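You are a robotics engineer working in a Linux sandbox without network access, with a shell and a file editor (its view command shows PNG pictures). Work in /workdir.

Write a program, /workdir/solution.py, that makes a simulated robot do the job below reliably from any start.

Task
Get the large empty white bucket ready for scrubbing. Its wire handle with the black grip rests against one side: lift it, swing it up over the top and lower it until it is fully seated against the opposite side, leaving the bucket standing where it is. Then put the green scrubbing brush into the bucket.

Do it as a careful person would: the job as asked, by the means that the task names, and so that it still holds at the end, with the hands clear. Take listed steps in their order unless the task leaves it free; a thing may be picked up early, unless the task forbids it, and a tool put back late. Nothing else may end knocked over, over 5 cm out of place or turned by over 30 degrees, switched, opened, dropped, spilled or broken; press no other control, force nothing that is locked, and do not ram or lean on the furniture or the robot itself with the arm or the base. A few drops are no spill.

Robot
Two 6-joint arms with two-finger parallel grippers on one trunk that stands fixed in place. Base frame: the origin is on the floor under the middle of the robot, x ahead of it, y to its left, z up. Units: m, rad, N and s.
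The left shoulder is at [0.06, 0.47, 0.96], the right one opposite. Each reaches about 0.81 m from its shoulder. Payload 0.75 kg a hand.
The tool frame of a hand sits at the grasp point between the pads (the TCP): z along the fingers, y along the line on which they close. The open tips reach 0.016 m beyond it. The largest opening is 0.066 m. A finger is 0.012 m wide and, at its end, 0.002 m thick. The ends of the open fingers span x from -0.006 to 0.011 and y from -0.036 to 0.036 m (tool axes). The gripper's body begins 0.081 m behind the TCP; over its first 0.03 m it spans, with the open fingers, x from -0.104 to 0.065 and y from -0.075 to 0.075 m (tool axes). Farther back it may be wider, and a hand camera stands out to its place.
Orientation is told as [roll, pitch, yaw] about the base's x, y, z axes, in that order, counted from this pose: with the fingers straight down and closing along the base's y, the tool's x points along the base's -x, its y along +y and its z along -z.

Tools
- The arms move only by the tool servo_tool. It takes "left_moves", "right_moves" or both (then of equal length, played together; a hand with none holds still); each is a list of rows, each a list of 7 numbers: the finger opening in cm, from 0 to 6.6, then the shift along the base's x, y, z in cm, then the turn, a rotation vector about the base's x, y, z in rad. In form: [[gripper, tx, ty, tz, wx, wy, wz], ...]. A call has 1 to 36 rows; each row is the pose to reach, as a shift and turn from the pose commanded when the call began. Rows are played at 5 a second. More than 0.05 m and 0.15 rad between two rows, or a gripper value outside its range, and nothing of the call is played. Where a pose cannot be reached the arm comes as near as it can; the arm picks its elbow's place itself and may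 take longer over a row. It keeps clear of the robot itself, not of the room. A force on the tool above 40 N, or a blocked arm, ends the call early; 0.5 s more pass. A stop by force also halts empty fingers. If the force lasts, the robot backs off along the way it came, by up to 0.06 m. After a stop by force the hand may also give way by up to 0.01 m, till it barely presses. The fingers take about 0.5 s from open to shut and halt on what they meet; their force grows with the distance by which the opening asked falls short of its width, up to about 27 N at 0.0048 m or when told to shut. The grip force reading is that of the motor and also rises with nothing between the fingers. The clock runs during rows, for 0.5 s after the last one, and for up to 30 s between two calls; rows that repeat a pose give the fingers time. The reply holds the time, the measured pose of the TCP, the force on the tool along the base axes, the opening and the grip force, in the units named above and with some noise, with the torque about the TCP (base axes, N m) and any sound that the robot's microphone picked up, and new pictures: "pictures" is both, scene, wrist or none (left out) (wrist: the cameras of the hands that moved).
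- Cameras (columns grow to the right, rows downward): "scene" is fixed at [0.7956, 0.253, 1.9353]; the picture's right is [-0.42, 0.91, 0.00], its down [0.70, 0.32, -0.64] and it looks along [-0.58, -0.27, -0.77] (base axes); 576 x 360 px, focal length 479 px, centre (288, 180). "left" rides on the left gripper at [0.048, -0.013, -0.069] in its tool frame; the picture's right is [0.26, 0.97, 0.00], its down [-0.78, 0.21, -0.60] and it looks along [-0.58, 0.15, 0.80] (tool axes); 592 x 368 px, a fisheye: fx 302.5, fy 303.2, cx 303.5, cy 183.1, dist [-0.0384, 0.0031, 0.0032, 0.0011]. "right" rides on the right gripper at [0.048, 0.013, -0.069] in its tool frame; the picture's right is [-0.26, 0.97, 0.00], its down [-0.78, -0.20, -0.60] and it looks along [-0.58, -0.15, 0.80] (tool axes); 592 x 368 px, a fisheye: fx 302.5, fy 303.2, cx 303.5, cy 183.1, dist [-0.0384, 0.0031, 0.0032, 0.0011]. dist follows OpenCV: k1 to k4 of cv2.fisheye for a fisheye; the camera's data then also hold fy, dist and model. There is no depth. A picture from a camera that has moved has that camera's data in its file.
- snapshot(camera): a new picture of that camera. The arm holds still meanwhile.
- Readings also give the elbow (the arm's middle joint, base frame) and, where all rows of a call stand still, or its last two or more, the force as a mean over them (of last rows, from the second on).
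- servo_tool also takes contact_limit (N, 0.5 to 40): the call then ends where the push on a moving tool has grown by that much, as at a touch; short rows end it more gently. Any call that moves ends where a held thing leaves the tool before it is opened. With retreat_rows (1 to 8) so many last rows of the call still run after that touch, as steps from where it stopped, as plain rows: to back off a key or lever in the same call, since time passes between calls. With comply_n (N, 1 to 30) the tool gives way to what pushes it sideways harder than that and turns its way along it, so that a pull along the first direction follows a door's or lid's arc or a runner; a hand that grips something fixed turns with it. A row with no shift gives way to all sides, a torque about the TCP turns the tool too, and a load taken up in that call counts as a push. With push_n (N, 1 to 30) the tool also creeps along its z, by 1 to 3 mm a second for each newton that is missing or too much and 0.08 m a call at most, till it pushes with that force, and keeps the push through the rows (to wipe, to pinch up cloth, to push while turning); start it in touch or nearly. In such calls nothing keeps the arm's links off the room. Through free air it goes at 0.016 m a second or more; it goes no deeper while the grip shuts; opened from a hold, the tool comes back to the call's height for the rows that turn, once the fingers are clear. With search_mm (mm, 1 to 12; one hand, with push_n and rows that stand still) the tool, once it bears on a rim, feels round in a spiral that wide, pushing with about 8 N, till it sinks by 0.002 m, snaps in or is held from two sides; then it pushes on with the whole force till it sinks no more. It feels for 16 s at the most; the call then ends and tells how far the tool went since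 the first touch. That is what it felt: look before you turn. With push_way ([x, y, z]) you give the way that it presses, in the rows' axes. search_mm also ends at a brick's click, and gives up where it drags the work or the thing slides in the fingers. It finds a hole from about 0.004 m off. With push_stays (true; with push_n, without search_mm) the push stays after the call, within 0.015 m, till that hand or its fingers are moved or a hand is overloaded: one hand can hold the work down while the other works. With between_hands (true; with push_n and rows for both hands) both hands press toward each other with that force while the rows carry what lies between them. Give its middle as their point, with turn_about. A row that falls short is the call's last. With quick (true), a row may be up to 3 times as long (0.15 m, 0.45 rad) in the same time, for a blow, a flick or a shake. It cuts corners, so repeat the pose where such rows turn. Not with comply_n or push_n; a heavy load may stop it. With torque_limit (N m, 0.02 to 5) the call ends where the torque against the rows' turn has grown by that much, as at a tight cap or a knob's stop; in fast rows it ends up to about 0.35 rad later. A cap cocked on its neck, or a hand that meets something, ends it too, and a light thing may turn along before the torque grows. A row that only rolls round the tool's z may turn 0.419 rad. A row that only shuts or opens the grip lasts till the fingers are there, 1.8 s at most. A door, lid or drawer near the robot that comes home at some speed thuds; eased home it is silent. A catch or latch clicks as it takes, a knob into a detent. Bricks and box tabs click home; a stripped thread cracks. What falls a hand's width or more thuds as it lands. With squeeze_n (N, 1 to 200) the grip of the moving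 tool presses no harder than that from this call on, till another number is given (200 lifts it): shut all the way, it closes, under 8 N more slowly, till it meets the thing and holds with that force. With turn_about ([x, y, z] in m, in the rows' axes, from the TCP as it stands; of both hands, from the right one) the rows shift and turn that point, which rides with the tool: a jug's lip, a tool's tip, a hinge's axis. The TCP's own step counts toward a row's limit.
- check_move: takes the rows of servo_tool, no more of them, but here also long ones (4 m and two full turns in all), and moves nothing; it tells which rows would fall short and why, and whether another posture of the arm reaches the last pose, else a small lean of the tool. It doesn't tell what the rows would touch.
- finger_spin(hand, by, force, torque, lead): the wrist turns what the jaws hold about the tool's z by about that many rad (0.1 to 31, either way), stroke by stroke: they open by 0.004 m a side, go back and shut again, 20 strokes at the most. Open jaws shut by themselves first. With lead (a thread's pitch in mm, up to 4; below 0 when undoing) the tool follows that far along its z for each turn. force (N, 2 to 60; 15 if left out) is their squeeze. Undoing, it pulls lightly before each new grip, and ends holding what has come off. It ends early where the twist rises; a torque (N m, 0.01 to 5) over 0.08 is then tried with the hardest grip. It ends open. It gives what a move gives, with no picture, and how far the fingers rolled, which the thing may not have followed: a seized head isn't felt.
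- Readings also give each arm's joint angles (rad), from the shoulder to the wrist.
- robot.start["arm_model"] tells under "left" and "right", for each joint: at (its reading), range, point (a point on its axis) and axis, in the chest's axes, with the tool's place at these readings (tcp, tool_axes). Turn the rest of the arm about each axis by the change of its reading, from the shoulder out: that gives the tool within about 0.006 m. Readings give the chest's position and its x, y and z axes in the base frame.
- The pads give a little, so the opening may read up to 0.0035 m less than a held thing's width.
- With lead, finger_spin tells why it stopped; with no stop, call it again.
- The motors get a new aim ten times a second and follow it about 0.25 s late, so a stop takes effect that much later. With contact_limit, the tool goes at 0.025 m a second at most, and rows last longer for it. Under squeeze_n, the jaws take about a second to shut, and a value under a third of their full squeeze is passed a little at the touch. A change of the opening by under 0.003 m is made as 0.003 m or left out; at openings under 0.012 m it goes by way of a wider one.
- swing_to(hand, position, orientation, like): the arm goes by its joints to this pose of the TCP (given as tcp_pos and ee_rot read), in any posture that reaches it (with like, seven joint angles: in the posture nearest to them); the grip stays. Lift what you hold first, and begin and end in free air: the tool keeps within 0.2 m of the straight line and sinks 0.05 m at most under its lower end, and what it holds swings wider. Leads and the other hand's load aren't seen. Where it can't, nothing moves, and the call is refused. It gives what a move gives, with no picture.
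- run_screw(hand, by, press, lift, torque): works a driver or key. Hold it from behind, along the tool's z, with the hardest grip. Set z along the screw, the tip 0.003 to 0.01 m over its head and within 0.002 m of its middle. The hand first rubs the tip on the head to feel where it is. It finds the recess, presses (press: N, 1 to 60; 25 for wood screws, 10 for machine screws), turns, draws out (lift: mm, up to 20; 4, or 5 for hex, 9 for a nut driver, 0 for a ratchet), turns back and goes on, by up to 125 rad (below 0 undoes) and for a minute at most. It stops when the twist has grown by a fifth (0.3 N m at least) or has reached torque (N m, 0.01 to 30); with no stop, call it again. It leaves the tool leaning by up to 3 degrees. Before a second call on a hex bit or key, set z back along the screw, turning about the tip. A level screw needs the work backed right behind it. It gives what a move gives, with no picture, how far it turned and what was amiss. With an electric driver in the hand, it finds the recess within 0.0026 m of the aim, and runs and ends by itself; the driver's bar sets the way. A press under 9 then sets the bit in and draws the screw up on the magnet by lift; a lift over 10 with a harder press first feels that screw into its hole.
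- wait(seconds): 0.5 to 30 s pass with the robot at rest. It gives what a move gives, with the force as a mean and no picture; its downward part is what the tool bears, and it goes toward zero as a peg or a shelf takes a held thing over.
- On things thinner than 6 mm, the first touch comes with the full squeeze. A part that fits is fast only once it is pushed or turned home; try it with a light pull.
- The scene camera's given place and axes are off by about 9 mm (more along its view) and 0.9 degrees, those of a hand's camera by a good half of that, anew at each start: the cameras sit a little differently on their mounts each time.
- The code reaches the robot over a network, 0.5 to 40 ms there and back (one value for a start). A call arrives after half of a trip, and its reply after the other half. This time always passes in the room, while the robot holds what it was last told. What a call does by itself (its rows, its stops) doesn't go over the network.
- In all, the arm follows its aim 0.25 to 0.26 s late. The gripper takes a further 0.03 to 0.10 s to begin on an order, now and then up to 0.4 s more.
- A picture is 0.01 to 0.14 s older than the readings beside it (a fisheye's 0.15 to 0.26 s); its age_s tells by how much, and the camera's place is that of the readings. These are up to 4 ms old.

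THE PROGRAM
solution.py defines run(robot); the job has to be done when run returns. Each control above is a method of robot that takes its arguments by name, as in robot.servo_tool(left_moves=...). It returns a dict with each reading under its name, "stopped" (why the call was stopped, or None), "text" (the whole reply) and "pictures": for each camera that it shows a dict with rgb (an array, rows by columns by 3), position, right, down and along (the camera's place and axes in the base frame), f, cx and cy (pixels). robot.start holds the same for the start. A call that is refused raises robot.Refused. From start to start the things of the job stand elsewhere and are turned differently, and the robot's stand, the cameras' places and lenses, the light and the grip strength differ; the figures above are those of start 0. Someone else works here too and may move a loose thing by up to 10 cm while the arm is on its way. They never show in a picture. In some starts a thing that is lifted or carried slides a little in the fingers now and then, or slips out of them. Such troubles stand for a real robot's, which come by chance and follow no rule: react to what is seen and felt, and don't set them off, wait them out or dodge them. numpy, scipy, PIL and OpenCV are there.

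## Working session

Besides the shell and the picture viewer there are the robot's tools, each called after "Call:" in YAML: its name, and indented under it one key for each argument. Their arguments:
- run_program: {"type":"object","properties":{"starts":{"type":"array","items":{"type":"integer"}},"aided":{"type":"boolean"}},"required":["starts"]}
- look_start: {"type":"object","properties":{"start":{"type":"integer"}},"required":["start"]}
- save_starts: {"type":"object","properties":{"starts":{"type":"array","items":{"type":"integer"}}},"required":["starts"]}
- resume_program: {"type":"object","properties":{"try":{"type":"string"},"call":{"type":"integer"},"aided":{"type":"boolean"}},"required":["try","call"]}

Start 0 reads:
time: 0.0
left_tcp_pos: [0.3005, 0.4702, 1.1581]
left_ee_rot: [-0.002, 0.007, -0.002]
left_contact_force: [0.0, 0.8, -0.3]
left_ft_torque: [0.03, -0.07, -0.03]
left_finger_gap: 0.066
left_grip_force: 0.1
left_joint angles: [-0.002, -0.337, 0.0, 1.585, 0.002, 1.901, -0.003]
left_elbow: [0.0171, 0.4701, 1.2629]
right_tcp_pos: [0.3006, -0.4696, 1.1584]
right_ee_rot: [0.002, 0.005, 0.0]
right_contact_force: [0.6, 0.0, -0.1]
right_ft_torque: [-0.01, 0.04, -0.02]
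right_finger_gap: 0.066
right_grip_force: 0.2
right_joint angles: [0.002, -0.337, 0.0, 1.583, 0.002, 1.901, 0.0]
right_elbow: [0.017, -0.47, 1.2632]
chest position: [0.0001, 0.0, 0.9601]
chest axes: [[1.0, 0.0, 0.0], [0.0, 1.0, 0.0], [0.0, 0.0, 1.0]]
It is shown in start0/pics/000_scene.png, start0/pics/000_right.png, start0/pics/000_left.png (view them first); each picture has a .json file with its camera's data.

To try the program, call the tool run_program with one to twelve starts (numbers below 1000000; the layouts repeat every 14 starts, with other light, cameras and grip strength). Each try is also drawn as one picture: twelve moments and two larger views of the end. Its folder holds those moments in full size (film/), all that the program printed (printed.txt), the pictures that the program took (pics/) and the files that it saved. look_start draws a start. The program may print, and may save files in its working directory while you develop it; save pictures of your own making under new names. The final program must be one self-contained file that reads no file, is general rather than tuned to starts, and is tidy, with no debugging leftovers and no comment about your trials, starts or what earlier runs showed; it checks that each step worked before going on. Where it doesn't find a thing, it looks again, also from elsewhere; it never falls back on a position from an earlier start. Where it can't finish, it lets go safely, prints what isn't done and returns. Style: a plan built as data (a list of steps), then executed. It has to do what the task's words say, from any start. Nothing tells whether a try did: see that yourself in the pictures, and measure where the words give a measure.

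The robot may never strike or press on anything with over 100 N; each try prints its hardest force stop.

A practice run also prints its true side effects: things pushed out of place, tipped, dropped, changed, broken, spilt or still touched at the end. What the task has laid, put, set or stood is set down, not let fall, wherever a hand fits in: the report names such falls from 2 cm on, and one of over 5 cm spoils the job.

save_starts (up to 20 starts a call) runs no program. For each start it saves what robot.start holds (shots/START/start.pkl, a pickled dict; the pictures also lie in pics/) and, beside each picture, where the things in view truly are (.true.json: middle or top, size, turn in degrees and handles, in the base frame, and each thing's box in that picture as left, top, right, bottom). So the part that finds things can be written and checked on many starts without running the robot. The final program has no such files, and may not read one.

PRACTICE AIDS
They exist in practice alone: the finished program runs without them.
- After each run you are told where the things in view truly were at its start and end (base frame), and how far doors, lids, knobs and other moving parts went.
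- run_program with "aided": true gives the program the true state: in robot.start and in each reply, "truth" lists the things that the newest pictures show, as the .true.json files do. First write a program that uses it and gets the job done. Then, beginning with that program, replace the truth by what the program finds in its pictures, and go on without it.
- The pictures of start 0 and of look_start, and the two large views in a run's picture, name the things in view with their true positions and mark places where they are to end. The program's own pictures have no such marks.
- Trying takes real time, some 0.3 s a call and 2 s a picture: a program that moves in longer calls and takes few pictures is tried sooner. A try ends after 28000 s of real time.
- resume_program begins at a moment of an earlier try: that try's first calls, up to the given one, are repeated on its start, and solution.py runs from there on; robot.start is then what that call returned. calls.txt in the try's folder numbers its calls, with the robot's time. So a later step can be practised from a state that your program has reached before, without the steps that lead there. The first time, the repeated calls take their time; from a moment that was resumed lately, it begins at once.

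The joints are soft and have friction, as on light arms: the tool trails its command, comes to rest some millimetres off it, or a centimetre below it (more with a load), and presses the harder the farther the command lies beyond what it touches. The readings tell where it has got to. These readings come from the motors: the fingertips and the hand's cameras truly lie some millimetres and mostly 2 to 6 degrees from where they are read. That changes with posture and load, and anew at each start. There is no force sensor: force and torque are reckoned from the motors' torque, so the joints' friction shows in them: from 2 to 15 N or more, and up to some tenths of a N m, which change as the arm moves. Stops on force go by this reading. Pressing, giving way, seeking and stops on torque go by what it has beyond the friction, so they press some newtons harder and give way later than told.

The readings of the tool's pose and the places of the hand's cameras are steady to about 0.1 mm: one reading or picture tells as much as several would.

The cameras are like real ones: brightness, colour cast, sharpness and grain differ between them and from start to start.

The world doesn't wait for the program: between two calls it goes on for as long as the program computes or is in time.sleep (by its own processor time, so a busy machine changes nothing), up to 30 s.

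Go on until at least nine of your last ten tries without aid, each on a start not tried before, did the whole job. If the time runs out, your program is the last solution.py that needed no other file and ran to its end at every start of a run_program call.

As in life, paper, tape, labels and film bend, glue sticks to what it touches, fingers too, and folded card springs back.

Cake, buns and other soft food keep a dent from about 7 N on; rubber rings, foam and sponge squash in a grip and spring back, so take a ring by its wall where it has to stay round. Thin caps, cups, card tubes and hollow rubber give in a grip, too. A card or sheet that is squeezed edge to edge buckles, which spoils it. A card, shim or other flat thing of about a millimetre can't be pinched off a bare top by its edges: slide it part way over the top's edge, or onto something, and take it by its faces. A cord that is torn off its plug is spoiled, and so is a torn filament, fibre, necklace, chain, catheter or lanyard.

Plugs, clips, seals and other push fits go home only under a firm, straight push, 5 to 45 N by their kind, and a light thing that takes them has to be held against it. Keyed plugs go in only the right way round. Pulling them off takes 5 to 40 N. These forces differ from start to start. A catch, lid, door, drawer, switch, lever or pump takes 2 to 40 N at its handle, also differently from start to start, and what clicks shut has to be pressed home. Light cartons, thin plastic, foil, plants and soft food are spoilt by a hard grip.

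```bash
cd /workdir; ls -laR . | head -60; cat start0/pics/*.json
```

```text
.:
total 16
drwxr-xr-x  4 agent agent 4096 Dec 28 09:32 .
drwxr-xr-x 22 root  root  4096 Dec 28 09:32 ..
drwxr-xr-x  2 agent agent 4096 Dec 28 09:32 pics
drwxr-xr-x  3 agent agent 4096 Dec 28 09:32 start0

./pics:
total 8
drwxr-xr-x 2 agent agent 4096 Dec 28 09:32 .
drwxr-xr-x 4 agent agent 4096 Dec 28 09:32 ..

./start0:
total 12
drwxr-xr-x 3 agent agent 4096 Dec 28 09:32 .
drwxr-xr-x 4 agent agent 4096 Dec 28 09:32 ..
drwxr-xr-x 2 agent agent 4096 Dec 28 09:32 pics

./start0/pics:
total 924
drwxr-xr-x 2 agent agent   4096 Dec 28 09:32 .
drwxr-xr-x 3 agent agent   4096 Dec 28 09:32 ..
-rw-r--r-- 1 agent agent    272 Jan  1  1970 000_left.json
-rw-r--r-- 1 agent agent 287808 Jan  1  1970 000_left.png
-rw-r--r-- 1 agent agent    276 Jan  1  1970 000_right.json
-rw-r--r-- 1 agent agent 316512 Jan  1  1970 000_right.png
-rw-r--r-- 1 agent agent    194 Jan  1  1970 000_scene.json
-rw-r--r-- 1 agent agent 313293 Jan  1  1970 000_scene.png
{"position": [0.2535, 0.4578, 1.2279], "right": [-0.2552, 0.9669, 0.0008], "down": [0.78, 0.2054, 0.5911], "along": [0.5713, 0.1515, -0.8066], "f": 302.5, "cx": 303.5, "cy": 183.1, "fy": 303.2, "dist": [-0.0384, 0.0031, 0.0032, 0.0011], "model": "fisheye", "age_s": 0.201}{"position": [0.2529, -0.4565, 1.228], "right": [0.2551, 0.9669, -0.0006], "down": [0.7798, -0.2054, 0.5915], "along": [0.5717, -0.1514, -0.8064], "f": 302.5, "cx": 303.5, "cy": 183.1, "fy": 303.2, "dist": [-0.0384, 0.0031, 0.0032, 0.0011], "model": "fisheye", "age_s": 0.183}{"position": [0.7956, 0.253, 1.9353], "right": [-0.4211, 0.907, 0.0], "down": [0.6961, 0.3232, -0.6411], "along": [-0.5815, -0.27, -0.7674], "f": 478.6, "cx": 288.0, "cy": 180.0, "age_s": 0.117}
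```

View /workdir/start0/pics/000_scene.png

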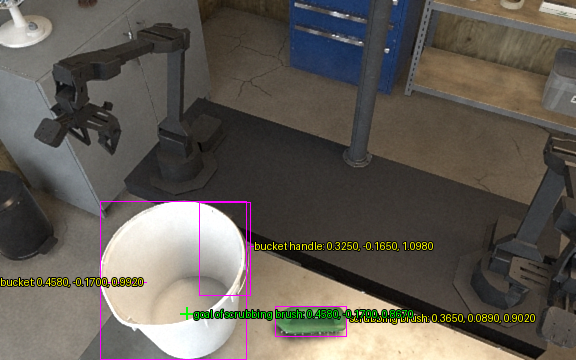

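View /workdir/start0/pics/000_right.png

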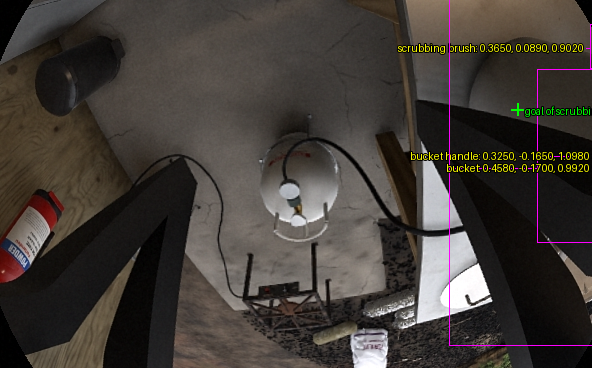

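View /workdir/start0/pics/000_left.png

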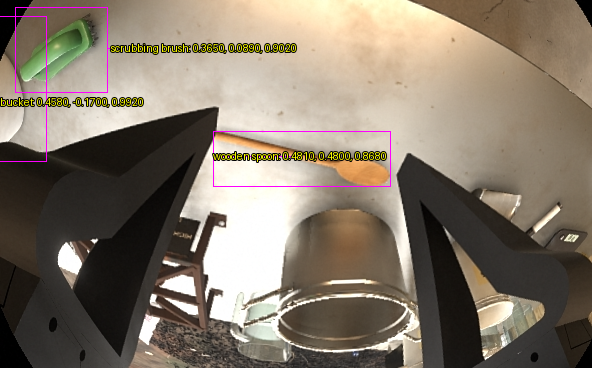

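Call:
save_starts:
  starts: [0,1,2,3,4,5,6,7,8,9,10,11,12,13]

```text
shots/0: start.pkl, pics/000_scene.true.json, pics/000_right.true.json, pics/000_left.true.json
shots/1: start.pkl, pics/000_scene.true.json, pics/000_right.true.json, pics/000_left.true.json
shots/2: start.pkl, pics/000_scene.true.json, pics/000_right.true.json, pics/000_left.true.json
shots/3: start.pkl, pics/000_scene.true.json, pics/000_right.true.json, pics/000_left.true.json
shots/4: start.pkl, pics/000_scene.true.json, pics/000_right.true.json, pics/000_left.true.json
shots/5: start.pkl, pics/000_scene.true.json, pics/000_right.true.json, pics/000_left.true.json
shots/6: start.pkl, pics/000_scene.true.json, pics/000_right.true.json, pics/000_left.true.json
shots/7: start.pkl, pics/000_scene.true.json, pics/000_right.true.json, pics/000_left.true.json
shots/8: start.pkl, pics/000_scene.true.json, pics/000_right.true.json, pics/000_left.true.json
shots/9: start.pkl, pics/000_scene.true.json, pics/000_right.true.json, pics/000_left.true.json
shots/10: start.pkl, pics/000_scene.true.json, pics/000_right.true.json, pics/000_left.true.json
shots/11: start.pkl, pics/000_scene.true.json, pics/000_right.true.json, pics/000_left.true.json
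shots/12: start.pkl, pics/000_scene.true.json, pics/000_right.true.json, pics/000_left.true.json
shots/13: start.pkl, pics/000_scene.true.json, pics/000_right.true.json, pics/000_left.true.json
```

Call:
look_start:
  start: 1

```text
time: 0.0
left_tcp_pos: [0.3003, 0.4698, 1.1576]
left_ee_rot: [0.002, 0.007, 0.0]
left_contact_force: [-0.1, 0.9, -0.5]
left_ft_torque: [0.03, 0.02, -0.03]
left_finger_gap: 0.0659
left_grip_force: 0.0
left_joint angles: [0.002, -0.337, 0.0, 1.587, -0.002, 1.901, 0.002]
left_elbow: [0.0171, 0.47, 1.263]
right_tcp_pos: [0.3006, -0.4702, 1.1583]
right_ee_rot: [-0.002, 0.005, -0.002]
right_contact_force: [0.3, 0.3, 0.1]
right_ft_torque: [0.04, 0.02, 0.01]
right_finger_gap: 0.0659
right_grip_force: 0.0
right_joint angles: [0.0, -0.335, 0.0, 1.583, -0.002, 1.901, 0.0]
right_elbow: [0.0168, -0.47, 1.2629]
chest position: [-0.0001, -0.0001, 0.96]
chest axes: [[1.0, 0.0, 0.0], [0.0, 1.0, 0.0], [0.0, 0.0, 1.0]]
pictures: runs/002_start1/pics/000_scene.png, runs/002_start1/pics/000_right.png, runs/002_start1/pics/000_left.png
```

```bash
cd /workdir; ls shots/0 shots/0/pics; for s in 0 1 2; do cat shots/$s/pics/*.true.json; echo; done; python3 -c "
import pickle
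d=pickle.load(open('shots/0/start.pkl','rb'))
for k,v in d.items():
    if k=='pictures':
        for c,p in v.items(): print(c,{a:(b if a!='rgb' else b.shape) for a,b in p.items()})
    else: print(k,v)
"; python3 -c "import cv2,scipy,numpy;print(cv2.__version__,scipy.__version__,numpy.__version__)"; nproc; free -g; pip list 2>/dev/null
```

```text
shots/0:
pics
start.pkl

shots/0/pics:
000_left.json
000_left.png
000_left.true.json
000_right.json
000_right.png
000_right.true.json
000_scene.json
000_scene.png
000_scene.true.json
{"time_s": 0.0, "things": [{"name": "bucket handle", "centre": [0.325, -0.165, 1.098], "handles": [[0.312, -0.164, 1.097]], "moves": "turns", "axis": [-0.04, -1.0, 0.0], "pivot": [0.458, -0.17, 1.105], "now": 93.0, "shut_open": [93.0, -93.0]}, {"name": "scrubbing brush", "centre": [0.365, 0.089, 0.902], "size": [0.163, 0.063, 0.084], "yaw": -65.0, "tilt": 0, "foot_top_z": [0.86, 0.944], "handles": [[0.361, 0.098, 0.935]], "box": [15, 7, 107, 92]}, {"name": "bucket", "centre": [0.458, -0.17, 0.992], "size": [0.28, 0.276, 0.265], "yaw": -92.0, "tilt": 0, "foot_top_z": [0.86, 1.125], "box": [-27, 16, 46, 161]}, {"name": "wooden spoon", "centre": [0.481, 0.48, 0.868], "size": [0.299, 0.048, 0.016], "yaw": 88.0, "tilt": 0, "foot_top_z": [0.86, 0.876], "handles": [[0.478, 0.421, 0.866]], "box": [213, 131, 390, 186]}]}{"time_s": 0.0, "things": [{"name": "bucket handle", "centre": [0.325, -0.165, 1.098], "handles": [[0.312, -0.164, 1.097]], "moves": "turns", "axis": [-0.04, -1.0, 0.0], "pivot": [0.458, -0.17, 1.105], "now": 93.0, "shut_open": [93.0, -93.0], "box": [537, 69, 633, 242]}, {"name": "scrubbing brush", "centre": [0.365, 0.089, 0.902], "size": [0.163, 0.063, 0.084], "yaw": -65.0, "tilt": 0, "foot_top_z": [0.86, 0.944], "handles": [[0.361, 0.098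, 0.935]], "box": [590, 24, 621, 68]}, {"name": "bucket", "centre": [0.458, -0.17, 0.992], "size": [0.28, 0.276, 0.265], "yaw": -92.0, "tilt": 0, "foot_top_z": [0.86, 1.125], "box": [449, -3, 624, 345]}, {"name": "wooden spoon", "centre": [0.481, 0.48, 0.868], "size": [0.299, 0.048, 0.016], "yaw": 88.0, "tilt": 0, "foot_top_z": [0.86, 0.876], "handles": [[0.478, 0.421, 0.866]]}]}{"time_s": 0.0, "things": [{"name": "bucket handle", "centre": [0.325, -0.165, 1.098], "handles": [[0.312, -0.164, 1.097]], "moves": "turns", "axis": [-0.04, -1.0, 0.0], "pivot": [0.458, -0.17, 1.105], "now": 93.0, "shut_open": [93.0, -93.0], "box": [199, 202, 250, 295]}, {"name": "scrubbing brush", "centre": [0.365, 0.089, 0.902], "size": [0.163, 0.063, 0.084], "yaw": -65.0, "tilt": 0, "foot_top_z": [0.86, 0.944], "handles": [[0.361, 0.098, 0.935]], "box": [275, 306, 346, 336]}, {"name": "bucket", "centre": [0.458, -0.17, 0.992], "size": [0.28, 0.276, 0.265], "yaw": -92.0, "tilt": 0, "foot_top_z": [0.86, 1.125], "box": [100, 201, 246, 359]}, {"name": "wooden spoon", "centre": [0.481, 0.48, 0.868], "size": [0.299, 0.048, 0.016], "yaw": 88.0, "tilt": 0, "foot_top_z": [0.86, 0.876], "handles": [[0.478, 0.421, 0.866]]}]}
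{"time_s": 0.0, "things": [{"name": "bucket handle", "centre": [0.304, -0.146, 1.098], "handles": [[0.291, -0.146, 1.097]], "moves": "turns", "axis": [0.03, -1.0, 0.0], "pivot": [0.437, -0.142, 1.105], "now": 93.0, "shut_open": [93.0, -93.0]}, {"name": "scrubbing brush", "centre": [0.505, 0.128, 0.902], "size": [0.163, 0.063, 0.084], "yaw": 13.0, "tilt": 0, "foot_top_z": [0.86, 0.944], "handles": [[0.496, 0.126, 0.935]], "box": [22, 59, 93, 145]}, {"name": "bucket", "centre": [0.437, -0.142, 0.992], "size": [0.28, 0.276, 0.265], "yaw": -88.0, "tilt": 0, "foot_top_z": [0.86, 1.125], "box": [-25, 13, 27, 134]}, {"name": "wooden spoon", "centre": [0.545, 0.426, 0.868], "size": [0.299, 0.048, 0.016], "yaw": 88.0, "tilt": 0, "foot_top_z": [0.86, 0.876], "handles": [[0.542, 0.367, 0.866]], "box": [193, 159, 316, 203]}]}{"time_s": 0.0, "things": [{"name": "bucket handle", "centre": [0.304, -0.146, 1.098], "handles": [[0.291, -0.146, 1.097]], "moves": "turns", "axis": [0.03, -1.0, 0.0], "pivot": [0.437, -0.142, 1.105], "now": 93.0, "shut_open": [93.0, -93.0], "box": [555, 45, 635, 167]}, {"name": "scrubbing brush", "centre": [0.505, 0.128, 0.902], "size": [0.163, 0.063, 0.084], "yaw": 13.0, "tilt": 0, "foot_top_z": [0.86, 0.944], "handles": [[0.496, 0.126, 0.935]]}, {"name": "bucket", "centre": [0.437, -0.142, 0.992], "size": [0.28, 0.276, 0.265], "yaw": -88.0, "tilt": 0, "foot_top_z": [0.86, 1.125], "box": [447, -6, 631, 291]}, {"name": "wooden spoon", "centre": [0.545, 0.426, 0.868], "size": [0.299, 0.048, 0.016], "yaw": 88.0, "tilt": 0, "foot_top_z": [0.86, 0.876], "handles": [[0.542, 0.367, 0.866]]}]}{"time_s": 0.0, "things": [{"name": "bucket handle", "centre": [0.304, -0.146, 1.098], "handles": [[0.291, -0.146, 1.097]], "moves": "turns", "axis": [0.03, -1.0, 0.0], "pivot":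 [0.437, -0.142, 1.105], "now": 93.0, "shut_open": [93.0, -93.0], "box": [252, 191, 257, 216]}, {"name": "scrubbing brush", "centre": [0.505, 0.128, 0.902], "size": [0.163, 0.063, 0.084], "yaw": 13.0, "tilt": 0, "foot_top_z": [0.86, 0.944], "handles": [[0.496, 0.126, 0.935]], "box": [281, 278, 308, 345]}, {"name": "bucket", "centre": [0.437, -0.142, 0.992], "size": [0.28, 0.276, 0.265], "yaw": -88.0, "tilt": 0, "foot_top_z": [0.86, 1.125], "box": [131, 168, 254, 307]}, {"name": "wooden spoon", "centre": [0.545, 0.426, 0.868], "size": [0.299, 0.048, 0.016], "yaw": 88.0, "tilt": 0, "foot_top_z": [0.86, 0.876], "handles": [[0.542, 0.367, 0.866]], "box": [354, 345, 409, 360]}]}
{"time_s": 0.0, "things": [{"name": "bucket handle", "centre": [0.245, 0.069, 1.098], "handles": [[0.232, 0.072, 1.097]], "moves": "turns", "axis": [-0.28, -0.96, 0.0], "pivot": [0.372, 0.032, 1.105], "now": 93.0, "shut_open": [93.0, -93.0]}, {"name": "scrubbing brush", "centre": [0.336, 0.31, 0.902], "size": [0.163, 0.063, 0.084], "yaw": 152.0, "tilt": 0, "foot_top_z": [0.86, 0.944], "handles": [[0.344, 0.306, 0.935]], "box": [103, -19, 208, 102]}, {"name": "bucket", "centre": [0.372, 0.032, 0.992], "size": [0.28, 0.276, 0.265], "yaw": -106.0, "tilt": 0, "foot_top_z": [0.86, 1.125], "box": [-27, -63, 107, 149]}, {"name": "wooden spoon", "centre": [0.472, 0.53, 0.868], "size": [0.299, 0.048, 0.016], "yaw": 88.0, "tilt": 0, "foot_top_z": [0.86, 0.876], "handles": [[0.469, 0.471, 0.866]], "box": [197, 132, 386, 198]}, {"name": "bench burner knob", "centre": [0.632, 0.328, 0.923], "handles": [[0.62, 0.328, 0.923]], "moves": "turns", "axis": [-1.0, 0.0, 0.0], "pivot": [0.644, 0.328, 0.923], "now": 0.0, "shut_open": [0.0, 160.0], "box": [141, 220, 163, 251]}]}{"time_s": 0.0, "things": [{"name": "bucket handle",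 "centre": [0.245, 0.069, 1.098], "handles": [[0.232, 0.072, 1.097]], "moves": "turns", "axis": [-0.28, -0.96, 0.0], "pivot": [0.372, 0.032, 1.105], "now": 93.0, "shut_open": [93.0, -93.0]}, {"name": "scrubbing brush", "centre": [0.336, 0.31, 0.902], "size": [0.163, 0.063, 0.084], "yaw": 152.0, "tilt": 0, "foot_top_z": [0.86, 0.944], "handles": [[0.344, 0.306, 0.935]]}, {"name": "bucket", "centre": [0.372, 0.032, 0.992], "size": [0.28, 0.276, 0.265], "yaw": -106.0, "tilt": 0, "foot_top_z": [0.86, 1.125], "box": [531, -50, 633, 136]}, {"name": "wooden spoon", "centre": [0.472, 0.53, 0.868], "size": [0.299, 0.048, 0.016], "yaw": 88.0, "tilt": 0, "foot_top_z": [0.86, 0.876], "handles": [[0.469, 0.471, 0.866]]}, {"name": "bench burner knob", "centre": [0.632, 0.328, 0.923], "handles": [[0.62, 0.328, 0.923]], "moves": "turns", "axis": [-1.0, 0.0, 0.0], "pivot": [0.644, 0.328, 0.923], "now": 0.0, "shut_open": [0.0, 160.0]}]}{"time_s": 0.0, "things": [{"name": "bucket handle", "centre": [0.245, 0.069, 1.098], "handles": [[0.232, 0.072, 1.097]], "moves": "turns", "axis": [-0.28, -0.96, 0.0], "pivot": [0.372, 0.032, 1.105], "now": 93.0, "shut_open": [93.0, -93.0], "box": [238, 194, 373, 268]}, {"name": "scrubbing brush", "centre": [0.336, 0.31, 0.902], "size": [0.163, 0.063, 0.084], "yaw": 152.0, "tilt": 0, "foot_top_z": [0.86, 0.944], "handles": [[0.344, 0.306, 0.935]], "box": [388, 253, 423, 311]}, {"name": "bucket", "centre": [0.372, 0.032, 0.992], "size": [0.28, 0.276, 0.265], "yaw": -106.0, "tilt": 0, "foot_top_z": [0.86, 1.125], "box": [237, 195, 371, 340]}, {"name": "wooden spoon", "centre": [0.472, 0.53, 0.868], "size": [0.299, 0.048, 0.016], "yaw": 88.0, "tilt": 0, "foot_top_z": [0.86, 0.876], "handles": [[0.469, 0.471, 0.866]], "box": [443, 321, 567, 342]}, {"name": "bench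 burner knob", "centre": [0.632, 0.328, 0.923], "handles": [[0.62, 0.328, 0.923]], "moves": "turns", "axis": [-1.0, 0.0, 0.0], "pivot": [0.644, 0.328, 0.923], "now": 0.0, "shut_open": [0.0, 160.0]}]}
stopped None
text time: 0.0
left_tcp_pos: [0.3005, 0.4702, 1.1581]
left_ee_rot: [-0.002, 0.007, -0.002]
left_contact_force: [0.0, 0.8, -0.3]
left_ft_torque: [0.03, -0.07, -0.03]
left_finger_gap: 0.066
left_grip_force: 0.1
left_joint angles: [-0.002, -0.337, 0.0, 1.585, 0.002, 1.901, -0.003]
left_elbow: [0.0171, 0.4701, 1.2629]
right_tcp_pos: [0.3006, -0.4696, 1.1584]
right_ee_rot: [0.002, 0.005, 0.0]
right_contact_force: [0.6, 0.0, -0.1]
right_ft_torque: [-0.01, 0.04, -0.02]
right_finger_gap: 0.066
right_grip_force: 0.2
right_joint angles: [0.002, -0.337, 0.0, 1.583, 0.002, 1.901, 0.0]
right_elbow: [0.017, -0.47, 1.2632]
chest position: [0.0001, 0.0, 0.9601]
chest axes: [[1.0, 0.0, 0.0], [0.0, 1.0, 0.0], [0.0, 0.0, 1.0]]
time 0.0
left_tcp_pos [0.3005, 0.4702, 1.1581]
left_ee_rot [-0.002, 0.007, -0.002]
left_contact_force [0.0, 0.8, -0.3]
left_ft_torque [0.03, -0.07, -0.03]
left_finger_gap 0.066
left_grip_force 0.1
left_joint angles [-0.002, -0.337, 0.0, 1.585, 0.002, 1.901, -0.003]
left_elbow [0.0171, 0.4701, 1.2629]
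right_tcp_pos [0.3006, -0.4696, 1.1584]
right_ee_rot [0.002, 0.005, 0.0]
right_contact_force [0.6, 0.0, -0.1]
right_ft_torque [-0.01, 0.04, -0.02]
right_finger_gap 0.066
right_grip_force 0.2
right_joint angles [0.002, -0.337, 0.0, 1.583, 0.002, 1.901, 0.0]
right_elbow [0.017, -0.47, 1.2632]
chest position [0.0001, 0.0, 0.9601]
chest axes [[1.0, 0.0, 0.0], [0.0, 1.0, 0.0], [0.0, 0.0, 1.0]]
scene {'position': array([0.7956, 0.253 , 1.9353]), 'right': array([-0.4211,  0.907 ,  0.    ]), 'down': array([ 0.6961,  0.3232, -0.6411]), 'along': array([-0.5815, -0.27  , -0.7674]), 'f': 478.6, 'cx': 288.0, 'cy': 180.0, 'age_s': 0.117, 'rgb': (360, 576, 3)}
right {'position': array([ 0.2529, -0.4565,  1.228 ]), 'right': array([ 2.551e-01,  9.669e-01, -6.000e-04]), 'down': array([ 0.7798, -0.2054,  0.5915]), 'along': array([ 0.5717, -0.1514, -0.8064]), 'f': 302.5, 'cx': 303.5, 'cy': 183.1, 'fy': 303.2, 'dist': array([-0.0384,  0.0031,  0.0032,  0.0011]), 'model': 'fisheye', 'age_s': 0.183, 'rgb': (368, 592, 3)}
left {'position': array([0.2535, 0.4578, 1.2279]), 'right': array([-2.552e-01,  9.669e-01,  8.000e-04]), 'down': array([0.78  , 0.2054, 0.5911]), 'along': array([ 0.5713,  0.1515, -0.8066]), 'f': 302.5, 'cx': 303.5, 'cy': 183.1, 'fy': 303.2, 'dist': array([-0.0384,  0.0031,  0.0032,  0.0011]), 'model': 'fisheye', 'age_s': 0.201, 'rgb': (368, 592, 3)}
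arm_model {'left': {'at': [-0.00209, -0.33615, 0.0, 1.58424, 0.00105, 1.90066, -0.00367], 'range': [[-3.05433, 3.05433], [-1.81514, 1.22173], [0.0, 0.0], [0.03491, 3.10669], [-3.05433, 3.05433], [-1.8326, 2.19911], [-3.05433, 3.05433]], 'point': [[0.06, 0.47, -0.048], [0.06, 0.47, 0.0], [0.06, 0.47, 0.0], [0.0173, 0.4699, 0.3029], [0.207, 0.4703, 0.3663], [0.3018, 0.4705, 0.398], [0.301, 0.4704, 0.2932]], 'axis': [[0.0, 0.0, -1.0], [-0.002, 1.0, 0.0], [0.0, 0.0, 0.0], [-0.002, 1.0, 0.0], [-0.9484, -0.0019, -0.317], [-0.0017, 1.0, -0.001], [0.0073, 0.001, 1.0]], 'slides': [False, False, False, False, False, False, False], 'tcp': [0.3004, 0.4703, 0.1982], 'tool_axes': [[-1.0, 0.0012, 0.0065], [0.0012, 1.0, -0.001], [-0.0065, -0.001, -1.0]]}, 'right': {'at': [0.00105, -0.33615, 0.0, 1.58371, 0.0014, 1.90049, 0.0], 'range': [[-3.05433, 3.05433], [-1.81514, 1.22173], [0.0, 0.0], [0.03491, 3.10669], [-3.05433, 3.05433], [-1.8326, 2.19911], [-3.05433, 3.05433]], 'point': [[0.06, -0.47, -0.0481], [0.06, -0.47, 0.0], [0.06, -0.47, 0.0], [0.0173, -0.47, 0.3029], [0.2069, -0.4699, 0.3664], [0.3018, -0.4698, 0.3981], [0.3011, -0.4696, 0.2934]], 'axis': [[0.0, 0.0, 1.0], [-0.001, 1.0, 0.0], [0.0, 0.0, 0.0], [-0.001, 1.0, 0.0], [0.9482, 0.001, 0.3176], [-0.0015, 1.0, 0.0014], [-0.0065, 0.0014, -1.0]], 'slides': [False, False, False, False, False, False, False], 'tcp': [0.3005, -0.4695, 0.1984], 'tool_axes': [[-1.0, -0.0006, 0.0057], [-0.0006, 1.0, 0.0014], [-0.0057, 0.0014, -1.0]]}}
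4.12.0 1.16.1 2.3.5
2
               total        used        free      shared  buff/cache   available
Mem:               3           0           3           0           0           3
Swap:              0           0           0
```

```bash
cd /workdir; mkdir -p dev; cat > dev/mont.py <<'E'
import cv2,json,numpy as np,sys
for cam in ['scene','left','right']:
    for part,rng in enumerate([range(0,6),range(6,14)]):
        ims=[]
        for s in rng:
            im=cv2.imread(f'shots/{s}/pics/000_{cam}.png')
            cv2.putText(im,str(s),(5,25),0,1,(0,0,255),2)
            ims.append(im)
        while len(ims)%3: ims.append(np.zeros_like(ims[0]))
        cv2.imwrite(f'dev/m_{cam}_{part}.png',np.vstack([np.hstack(ims[i:i+3]) for i in range(0,len(ims),3)]))
for s in range(14):
    T={}
    for cam in ['scene','left','right']:
        for t in json.load(open(f'shots/{s}/pics/000_{cam}.true.json'))['things']: T[t['name']]=t
    print(s, json.load(open(f'shots/{s}/pics/000_scene.json')))
    for n,t in T.items():
        t.pop('box',None); t.pop('name'); print('   ',n,t)
E
python3 dev/mont.py
```

```text
0 {'position': [0.7956, 0.253, 1.9353], 'right': [-0.4211, 0.907, 0.0], 'down': [0.6961, 0.3232, -0.6411], 'along': [-0.5815, -0.27, -0.7674], 'f': 478.6, 'cx': 288.0, 'cy': 180.0, 'age_s': 0.117}
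    bucket handle {'centre': [0.325, -0.165, 1.098], 'handles': [[0.312, -0.164, 1.097]], 'moves': 'turns', 'axis': [-0.04, -1.0, 0.0], 'pivot': [0.458, -0.17, 1.105], 'now': 93.0, 'shut_open': [93.0, -93.0]}
    scrubbing brush {'centre': [0.365, 0.089, 0.902], 'size': [0.163, 0.063, 0.084], 'yaw': -65.0, 'tilt': 0, 'foot_top_z': [0.86, 0.944], 'handles': [[0.361, 0.098, 0.935]]}
    bucket {'centre': [0.458, -0.17, 0.992], 'size': [0.28, 0.276, 0.265], 'yaw': -92.0, 'tilt': 0, 'foot_top_z': [0.86, 1.125]}
    wooden spoon {'centre': [0.481, 0.48, 0.868], 'size': [0.299, 0.048, 0.016], 'yaw': 88.0, 'tilt': 0, 'foot_top_z': [0.86, 0.876], 'handles': [[0.478, 0.421, 0.866]]}
1 {'position': [1.0644, 0.2575, 1.6429], 'right': [-0.269, 0.9631, 0.0], 'down': [0.5225, 0.1459, -0.8401], 'along': [-0.8091, -0.226, -0.5425], 'f': 373.9, 'cx': 288.0, 'cy': 180.0, 'age_s': 0.072}
    bucket handle {'centre': [0.304, -0.146, 1.098], 'handles': [[0.291, -0.146, 1.097]], 'moves': 'turns', 'axis': [0.03, -1.0, 0.0], 'pivot': [0.437, -0.142, 1.105], 'now': 93.0, 'shut_open': [93.0, -93.0]}
    scrubbing brush {'centre': [0.505, 0.128, 0.902], 'size': [0.163, 0.063, 0.084], 'yaw': 13.0, 'tilt': 0, 'foot_top_z': [0.86, 0.944], 'handles': [[0.496, 0.126, 0.935]]}
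    bucket {'centre': [0.437, -0.142, 0.992], 'size': [0.28, 0.276, 0.265], 'yaw': -88.0, 'tilt': 0, 'foot_top_z': [0.86, 1.125]}
    wooden spoon {'centre': [0.545, 0.426, 0.868], 'size': [0.299, 0.048, 0.016], 'yaw': 88.0, 'tilt': 0, 'foot_top_z': [0.86, 0.876], 'handles': [[0.542, 0.367, 0.866]]}
2 {'position': [0.8433, -0.0195, 1.9], 'right': [0.0273, 0.9996, 0.0], 'down': [0.766, -0.0209, -0.6425], 'along': [-0.6423, 0.0175, -0.7663], 'f': 424.1, 'cx': 288.0, 'cy': 180.0, 'age_s': 0.033}
    bucket handle {'centre': [0.245, 0.069, 1.098], 'handles': [[0.232, 0.072, 1.097]], 'moves': 'turns', 'axis': [-0.28, -0.96, 0.0], 'pivot': [0.372, 0.032, 1.105], 'now': 93.0, 'shut_open': [93.0, -93.0]}
    scrubbing brush {'centre': [0.336, 0.31, 0.902], 'size': [0.163, 0.063, 0.084], 'yaw': 152.0, 'tilt': 0, 'foot_top_z': [0.86, 0.944], 'handles': [[0.344, 0.306, 0.935]]}
    bucket {'centre': [0.372, 0.032, 0.992], 'size': [0.28, 0.276, 0.265], 'yaw': -106.0, 'tilt': 0, 'foot_top_z': [0.86, 1.125]}
    wooden spoon {'centre': [0.472, 0.53, 0.868], 'size': [0.299, 0.048, 0.016], 'yaw': 88.0, 'tilt': 0, 'foot_top_z': [0.86, 0.876], 'handles': [[0.469, 0.471, 0.866]]}
    bench burner knob {'centre': [0.632, 0.328, 0.923], 'handles': [[0.62, 0.328, 0.923]], 'moves': 'turns', 'axis': [-1.0, 0.0, 0.0], 'pivot': [0.644, 0.328, 0.923], 'now': 0.0, 'shut_open': [0.0, 160.0]}
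3 {'position': [0.6269, 0.6077, 1.8785], 'right': [-0.9003, 0.4353, 0.0], 'down': [0.335, 0.6929, -0.6385], 'along': [-0.2779, -0.5748, -0.7697], 'f': 344.8, 'cx': 288.0, 'cy': 180.0, 'age_s': 0.019}
    bucket handle {'centre': [0.364, 0.019, 1.098], 'handles': [[0.356, 0.03, 1.097]], 'moves': 'turns', 'axis': [-0.8, -0.6, 0.0], 'pivot': [0.444, -0.087, 1.105], 'now': 93.0, 'shut_open': [93.0, -93.0]}
    scrubbing brush {'centre': [0.387, 0.36, 0.902], 'size': [0.163, 0.063, 0.084], 'yaw': -54.0, 'tilt': 0, 'foot_top_z': [0.86, 0.944], 'handles': [[0.382, 0.367, 0.935]]}
    bucket {'centre': [0.444, -0.087, 0.992], 'size': [0.28, 0.276, 0.265], 'yaw': -143.0, 'tilt': 0, 'foot_top_z': [0.86, 1.125]}
    wooden spoon {'centre': [0.56, 0.58, 0.868], 'size': [0.299, 0.048, 0.016], 'yaw': 88.0, 'tilt': 0, 'foot_top_z': [0.86, 0.876], 'handles': [[0.557, 0.521, 0.866]]}
4 {'position': [1.0418, -0.0218, 1.8583], 'right': [0.0258, 0.9997, 0.0], 'down': [0.7079, -0.0183, -0.706], 'along': [-0.7058, 0.0182, -0.7082], 'f': 442.1, 'cx': 288.0, 'cy': 180.0, 'age_s': 0.023}
    bucket handle {'centre': [0.425, 0.021, 1.098], 'handles': [[0.42, 0.033, 1.097]], 'moves': 'turns', 'axis': [-0.9, -0.43, 0.0], 'pivot': [0.482, -0.099, 1.105], 'now': 93.0, 'shut_open': [93.0, -93.0]}
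    scrubbing brush {'centre': [0.391, 0.277, 0.902], 'size': [0.163, 0.063, 0.084], 'yaw': 71.0, 'tilt': 0, 'foot_top_z': [0.86, 0.944], 'handles': [[0.388, 0.268, 0.935]]}
    bucket {'centre': [0.482, -0.099, 0.992], 'size': [0.28, 0.276, 0.265], 'yaw': -155.0, 'tilt': 0, 'foot_top_z': [0.86, 1.125]}
5 {'position': [-0.1641, 0.4696, 1.7922], 'right': [-0.6677, -0.7444, 0.0], 'down': [-0.4822, 0.4325, -0.7619], 'along': [0.5672, -0.5087, -0.6477], 'f': 383.3, 'cx': 288.0, 'cy': 180.0, 'age_s': 0.104}
    bucket handle {'centre': [0.32, -0.02, 1.098], 'handles': [[0.309, -0.014, 1.097]], 'moves': 'turns', 'axis': [-0.48, -0.88, 0.0], 'pivot': [0.437, -0.084, 1.105], 'now': 93.0, 'shut_open': [93.0, -93.0]}
    scrubbing brush {'centre': [0.431, 0.307, 0.902], 'size': [0.163, 0.063, 0.084], 'yaw': 177.0, 'tilt': 0, 'foot_top_z': [0.86, 0.944], 'handles': [[0.441, 0.306, 0.935]]}
    bucket {'centre': [0.437, -0.084, 0.992], 'size': [0.28, 0.276, 0.265], 'yaw': -119.0, 'tilt': 0, 'foot_top_z': [0.86, 1.125]}
    wooden spoon {'centre': [0.545, 0.539, 0.868], 'size': [0.299, 0.048, 0.016], 'yaw': 88.0, 'tilt': 0, 'foot_top_z': [0.86, 0.876], 'handles': [[0.542, 0.48, 0.866]]}
    bench burner knob {'centre': [0.632, 0.378, 0.923], 'handles': [[0.62, 0.378, 0.923]], 'moves': 'turns', 'axis': [-1.0, 0.0, 0.0], 'pivot': [0.644, 0.378, 0.923], 'now': 0.0, 'shut_open': [0.0, 160.0]}
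6 {'position': [0.8747, -0.2475, 1.8718], 'right': [0.3269, 0.945, 0.0], 'down': [0.7197, -0.249, -0.6481], 'along': [-0.6125, 0.2119, -0.7616], 'f': 399.0, 'cx': 288.0, 'cy': 180.0, 'age_s': 0.107}
    bucket handle {'centre': [0.309, -0.046, 1.098], 'handles': [[0.296, -0.049, 1.097]], 'moves': 'turns', 'axis': [0.23, -0.97, 0.0], 'pivot': [0.438, -0.015, 1.105], 'now': 93.0, 'shut_open': [93.0, -93.0]}
    scrubbing brush {'centre': [0.38, 0.24, 0.902], 'size': [0.163, 0.063, 0.084], 'yaw': 156.0, 'tilt': 0, 'foot_top_z': [0.86, 0.944], 'handles': [[0.389, 0.236, 0.935]]}
    bucket {'centre': [0.438, -0.015, 0.992], 'size': [0.28, 0.276, 0.265], 'yaw': -77.0, 'tilt': 0, 'foot_top_z': [0.86, 1.125]}
    wooden spoon {'centre': [0.469, 0.63, 0.868], 'size': [0.299, 0.048, 0.016], 'yaw': 88.0, 'tilt': 0, 'foot_top_z': [0.86, 0.876], 'handles': [[0.466, 0.571, 0.866]]}
    bench burner knob {'centre': [0.632, 0.428, 0.923], 'handles': [[0.62, 0.428, 0.923]], 'moves': 'turns', 'axis': [-1.0, 0.0, 0.0], 'pivot': [0.644, 0.428, 0.923], 'now': 0.0, 'shut_open': [0.0, 160.0]}
    bench burner spark button {'centre': [0.634, 0.32, 0.923], 'moves': 'slides', 'axis': [1.0, 0.0, 0.0], 'now': -0.0, 'shut_open': [0.0, 0.006]}
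7 {'position': [0.1924, -0.5574, 1.9654], 'right': [0.9337, -0.3581, 0.0], 'down': [-0.2849, -0.7429, -0.6057], 'along': [0.2169, 0.5656, -0.7957], 'f': 494.5, 'cx': 288.0, 'cy': 180.0, 'age_s': 0.101}
    bucket handle {'centre': [0.379, 0.036, 1.098], 'handles': [[0.373, 0.048, 1.097]], 'moves': 'turns', 'axis': [-0.87, -0.5, 0.0], 'pivot': [0.445, -0.079, 1.105], 'now': 93.0, 'shut_open': [93.0, -93.0]}
    scrubbing brush {'centre': [0.368, 0.398, 0.902], 'size': [0.163, 0.063, 0.084], 'yaw': -157.0, 'tilt': 0, 'foot_top_z': [0.86, 0.944], 'handles': [[0.377, 0.402, 0.935]]}
    bucket {'centre': [0.445, -0.079, 0.992], 'size': [0.28, 0.276, 0.265], 'yaw': -150.0, 'tilt': 0, 'foot_top_z': [0.86, 1.125]}
    wooden spoon {'centre': [0.516, 0.58, 0.868], 'size': [0.299, 0.048, 0.016], 'yaw': 88.0, 'tilt': 0, 'foot_top_z': [0.86, 0.876], 'handles': [[0.513, 0.521, 0.866]]}
    bench burner knob {'centre': [0.632, 0.378, 0.923], 'handles': [[0.62, 0.378, 0.923]], 'moves': 'turns', 'axis': [-1.0, 0.0, 0.0], 'pivot': [0.644, 0.378, 0.923], 'now': 0.0, 'shut_open': [0.0, 160.0]}
8 {'position': [0.9989, -0.4948, 1.6384], 'right': [0.4958, 0.8684, 0.0], 'down': [0.4475, -0.2555, -0.857], 'along': [-0.7442, 0.4249, -0.5153], 'f': 414.3, 'cx': 288.0, 'cy': 180.0, 'age_s': 0.07}
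    bucket handle {'centre': [0.364, 0.023, 1.098], 'handles': [[0.356, 0.034, 1.097]], 'moves': 'turns', 'axis': [-0.81, -0.59, 0.0], 'pivot': [0.442, -0.084, 1.105], 'now': 93.0, 'shut_open': [93.0, -93.0]}
    scrubbing brush {'centre': [0.442, 0.282, 0.902], 'size': [0.163, 0.063, 0.084], 'yaw': -19.0, 'tilt': 0, 'foot_top_z': [0.86, 0.944], 'handles': [[0.433, 0.285, 0.935]]}
    bucket {'centre': [0.442, -0.084, 0.992], 'size': [0.28, 0.276, 0.265], 'yaw': -144.0, 'tilt': 0, 'foot_top_z': [0.86, 1.125]}
    wooden spoon {'centre': [0.49, 0.53, 0.868], 'size': [0.299, 0.048, 0.016], 'yaw': 88.0, 'tilt': 0, 'foot_top_z': [0.86, 0.876], 'handles': [[0.487, 0.471, 0.866]]}
9 {'position': [1.1912, -0.0034, 1.7189], 'right': [0.0037, 1.0, 0.0], 'down': [0.5498, -0.002, -0.8353], 'along': [-0.8353, 0.0031, -0.5498], 'f': 474.0, 'cx': 288.0, 'cy': 180.0, 'age_s': 0.019}
    bucket handle {'centre': [0.442, 0.078, 1.098], 'handles': [[0.438, 0.09, 1.097]], 'moves': 'turns', 'axis': [-0.93, -0.36, 0.0], 'pivot': [0.49, -0.046, 1.105], 'now': 93.0, 'shut_open': [93.0, -93.0]}
    scrubbing brush {'centre': [0.494, 0.234, 0.902], 'size': [0.163, 0.063, 0.084], 'yaw': -69.0, 'tilt': 0, 'foot_top_z': [0.86, 0.944], 'handles': [[0.49, 0.243, 0.935]]}
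    bucket {'centre': [0.49, -0.046, 0.992], 'size': [0.28, 0.276, 0.265], 'yaw': -159.0, 'tilt': 0, 'foot_top_z': [0.86, 1.125]}
    wooden spoon {'centre': [0.55, 0.58, 0.868], 'size': [0.299, 0.048, 0.016], 'yaw': 88.0, 'tilt': 0, 'foot_top_z': [0.86, 0.876], 'handles': [[0.547, 0.521, 0.866]]}
10 {'position': [0.671, 0.6843, 1.6693], 'right': [-0.8741, 0.4858, 0.0], 'down': [0.2727, 0.4906, -0.8276], 'along': [-0.402, -0.7234, -0.5613], 'f': 378.9, 'cx': 288.0, 'cy': 180.0, 'age_s': 0.029}
    bucket handle {'centre': [0.287, -0.076, 1.098], 'handles': [[0.276, -0.082, 1.097]], 'moves': 'turns', 'axis': [0.46, -0.89, 0.0], 'pivot': [0.405, -0.015, 1.105], 'now': 93.0, 'shut_open': [93.0, -93.0]}
    scrubbing brush {'centre': [0.343, 0.272, 0.902], 'size': [0.163, 0.063, 0.084], 'yaw': 152.0, 'tilt': 0, 'foot_top_z': [0.86, 0.944], 'handles': [[0.351, 0.268, 0.935]]}
    bucket {'centre': [0.405, -0.015, 0.992], 'size': [0.28, 0.276, 0.265], 'yaw': -63.0, 'tilt': 0, 'foot_top_z': [0.86, 1.125]}
    wooden spoon {'centre': [0.452, 0.63, 0.868], 'size': [0.299, 0.048, 0.016], 'yaw': 88.0, 'tilt': 0, 'foot_top_z': [0.86, 0.876], 'handles': [[0.449, 0.571, 0.866]]}
    bench burner knob {'centre': [0.632, 0.428, 0.923], 'handles': [[0.62, 0.428, 0.923]], 'moves': 'turns', 'axis': [-1.0, 0.0, 0.0], 'pivot': [0.644, 0.428, 0.923], 'now': 0.0, 'shut_open': [0.0, 160.0]}
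    bench burner spark button {'centre': [0.634, 0.32, 0.923], 'moves': 'slides', 'axis': [1.0, 0.0, 0.0], 'now': -0.0, 'shut_open': [0.0, 0.006]}
11 {'position': [0.8748, -0.1127, 1.8643], 'right': [0.1553, 0.9879, 0.0], 'down': [0.7366, -0.1158, -0.6664], 'along': [-0.6583, 0.1035, -0.7456], 'f': 399.2, 'cx': 288.0, 'cy': 180.0, 'age_s': 0.024}
    bucket handle {'centre': [0.251, -0.107, 1.098], 'handles': [[0.238, -0.109, 1.097]], 'moves': 'turns', 'axis': [0.21, -0.98, 0.0], 'pivot': [0.381, -0.079, 1.105], 'now': 93.0, 'shut_open': [93.0, -93.0]}
    scrubbing brush {'centre': [0.473, 0.309, 0.902], 'size': [0.163, 0.063, 0.084], 'yaw': -29.0, 'tilt': 0, 'foot_top_z': [0.86, 0.944], 'handles': [[0.465, 0.313, 0.935]]}
    bucket {'centre': [0.381, -0.079, 0.992], 'size': [0.28, 0.276, 0.265], 'yaw': -78.0, 'tilt': 0, 'foot_top_z': [0.86, 1.125]}
    wooden spoon {'centre': [0.505, 0.58, 0.868], 'size': [0.299, 0.048, 0.016], 'yaw': 88.0, 'tilt': 0, 'foot_top_z': [0.86, 0.876], 'handles': [[0.502, 0.521, 0.866]]}
    bench burner knob {'centre': [0.632, 0.378, 0.923], 'handles': [[0.62, 0.378, 0.923]], 'moves': 'turns', 'axis': [-1.0, 0.0, 0.0], 'pivot': [0.644, 0.378, 0.923], 'now': 0.0, 'shut_open': [0.0, 160.0]}
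12 {'position': [0.4424, 0.6827, 1.8079], 'right': [-0.9908, 0.1354, 0.0], 'down': [0.0895, 0.6549, -0.7504], 'along': [-0.1016, -0.7435, -0.661], 'f': 428.7, 'cx': 288.0, 'cy': 180.0, 'age_s': 0.044}
    bucket handle {'centre': [0.373, -0.015, 1.098], 'handles': [[0.363, -0.007, 1.097]], 'moves': 'turns', 'axis': [-0.6, -0.8, 0.0], 'pivot': [0.479, -0.095, 1.105], 'now': 93.0, 'shut_open': [93.0, -93.0]}
    scrubbing brush {'centre': [0.341, 0.161, 0.902], 'size': [0.163, 0.063, 0.084], 'yaw': 168.0, 'tilt': 0, 'foot_top_z': [0.86, 0.944], 'handles': [[0.35, 0.159, 0.935]]}
    bucket {'centre': [0.479, -0.095, 0.992], 'size': [0.28, 0.276, 0.265], 'yaw': -127.0, 'tilt': 0, 'foot_top_z': [0.86, 1.125]}
    wooden spoon {'centre': [0.542, 0.53, 0.868], 'size': [0.299, 0.048, 0.016], 'yaw': 88.0, 'tilt': 0, 'foot_top_z': [0.86, 0.876], 'handles': [[0.539, 0.471, 0.866]]}
13 {'position': [0.9666, 0.0678, 1.9224], 'right': [-0.0829, 0.9966, 0.0], 'down': [0.7547, 0.0628, -0.6531], 'along': [-0.6508, -0.0542, -0.7573], 'f': 455.6, 'cx': 288.0, 'cy': 180.0, 'age_s': 0.022}
    bucket handle {'centre': [0.399, -0.108, 1.098], 'handles': [[0.393, -0.119, 1.097]], 'moves': 'turns', 'axis': [0.89, -0.46, 0.0], 'pivot': [0.46, 0.01, 1.105], 'now': 93.0, 'shut_open': [93.0, -93.0]}
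    scrubbing brush {'centre': [0.41, 0.336, 0.902], 'size': [0.163, 0.063, 0.084], 'yaw': 101.0, 'tilt': 0, 'foot_top_z': [0.86, 0.944], 'handles': [[0.411, 0.326, 0.935]]}
    bucket {'centre': [0.46, 0.01, 0.992], 'size': [0.28, 0.276, 0.265], 'yaw': -27.0, 'tilt': 0, 'foot_top_z': [0.86, 1.125]}
    wooden spoon {'centre': [0.545, 0.589, 0.868], 'size': [0.299, 0.048, 0.016], 'yaw': 88.0, 'tilt': 0, 'foot_top_z': [0.86, 0.876], 'handles': [[0.542, 0.53, 0.866]]}
    bench burner knob {'centre': [0.632, 0.428, 0.923], 'handles': [[0.62, 0.428, 0.923]], 'moves': 'turns', 'axis': [-1.0, 0.0, 0.0], 'pivot': [0.644, 0.428, 0.923], 'now': 0.0, 'shut_open': [0.0, 160.0]}
```

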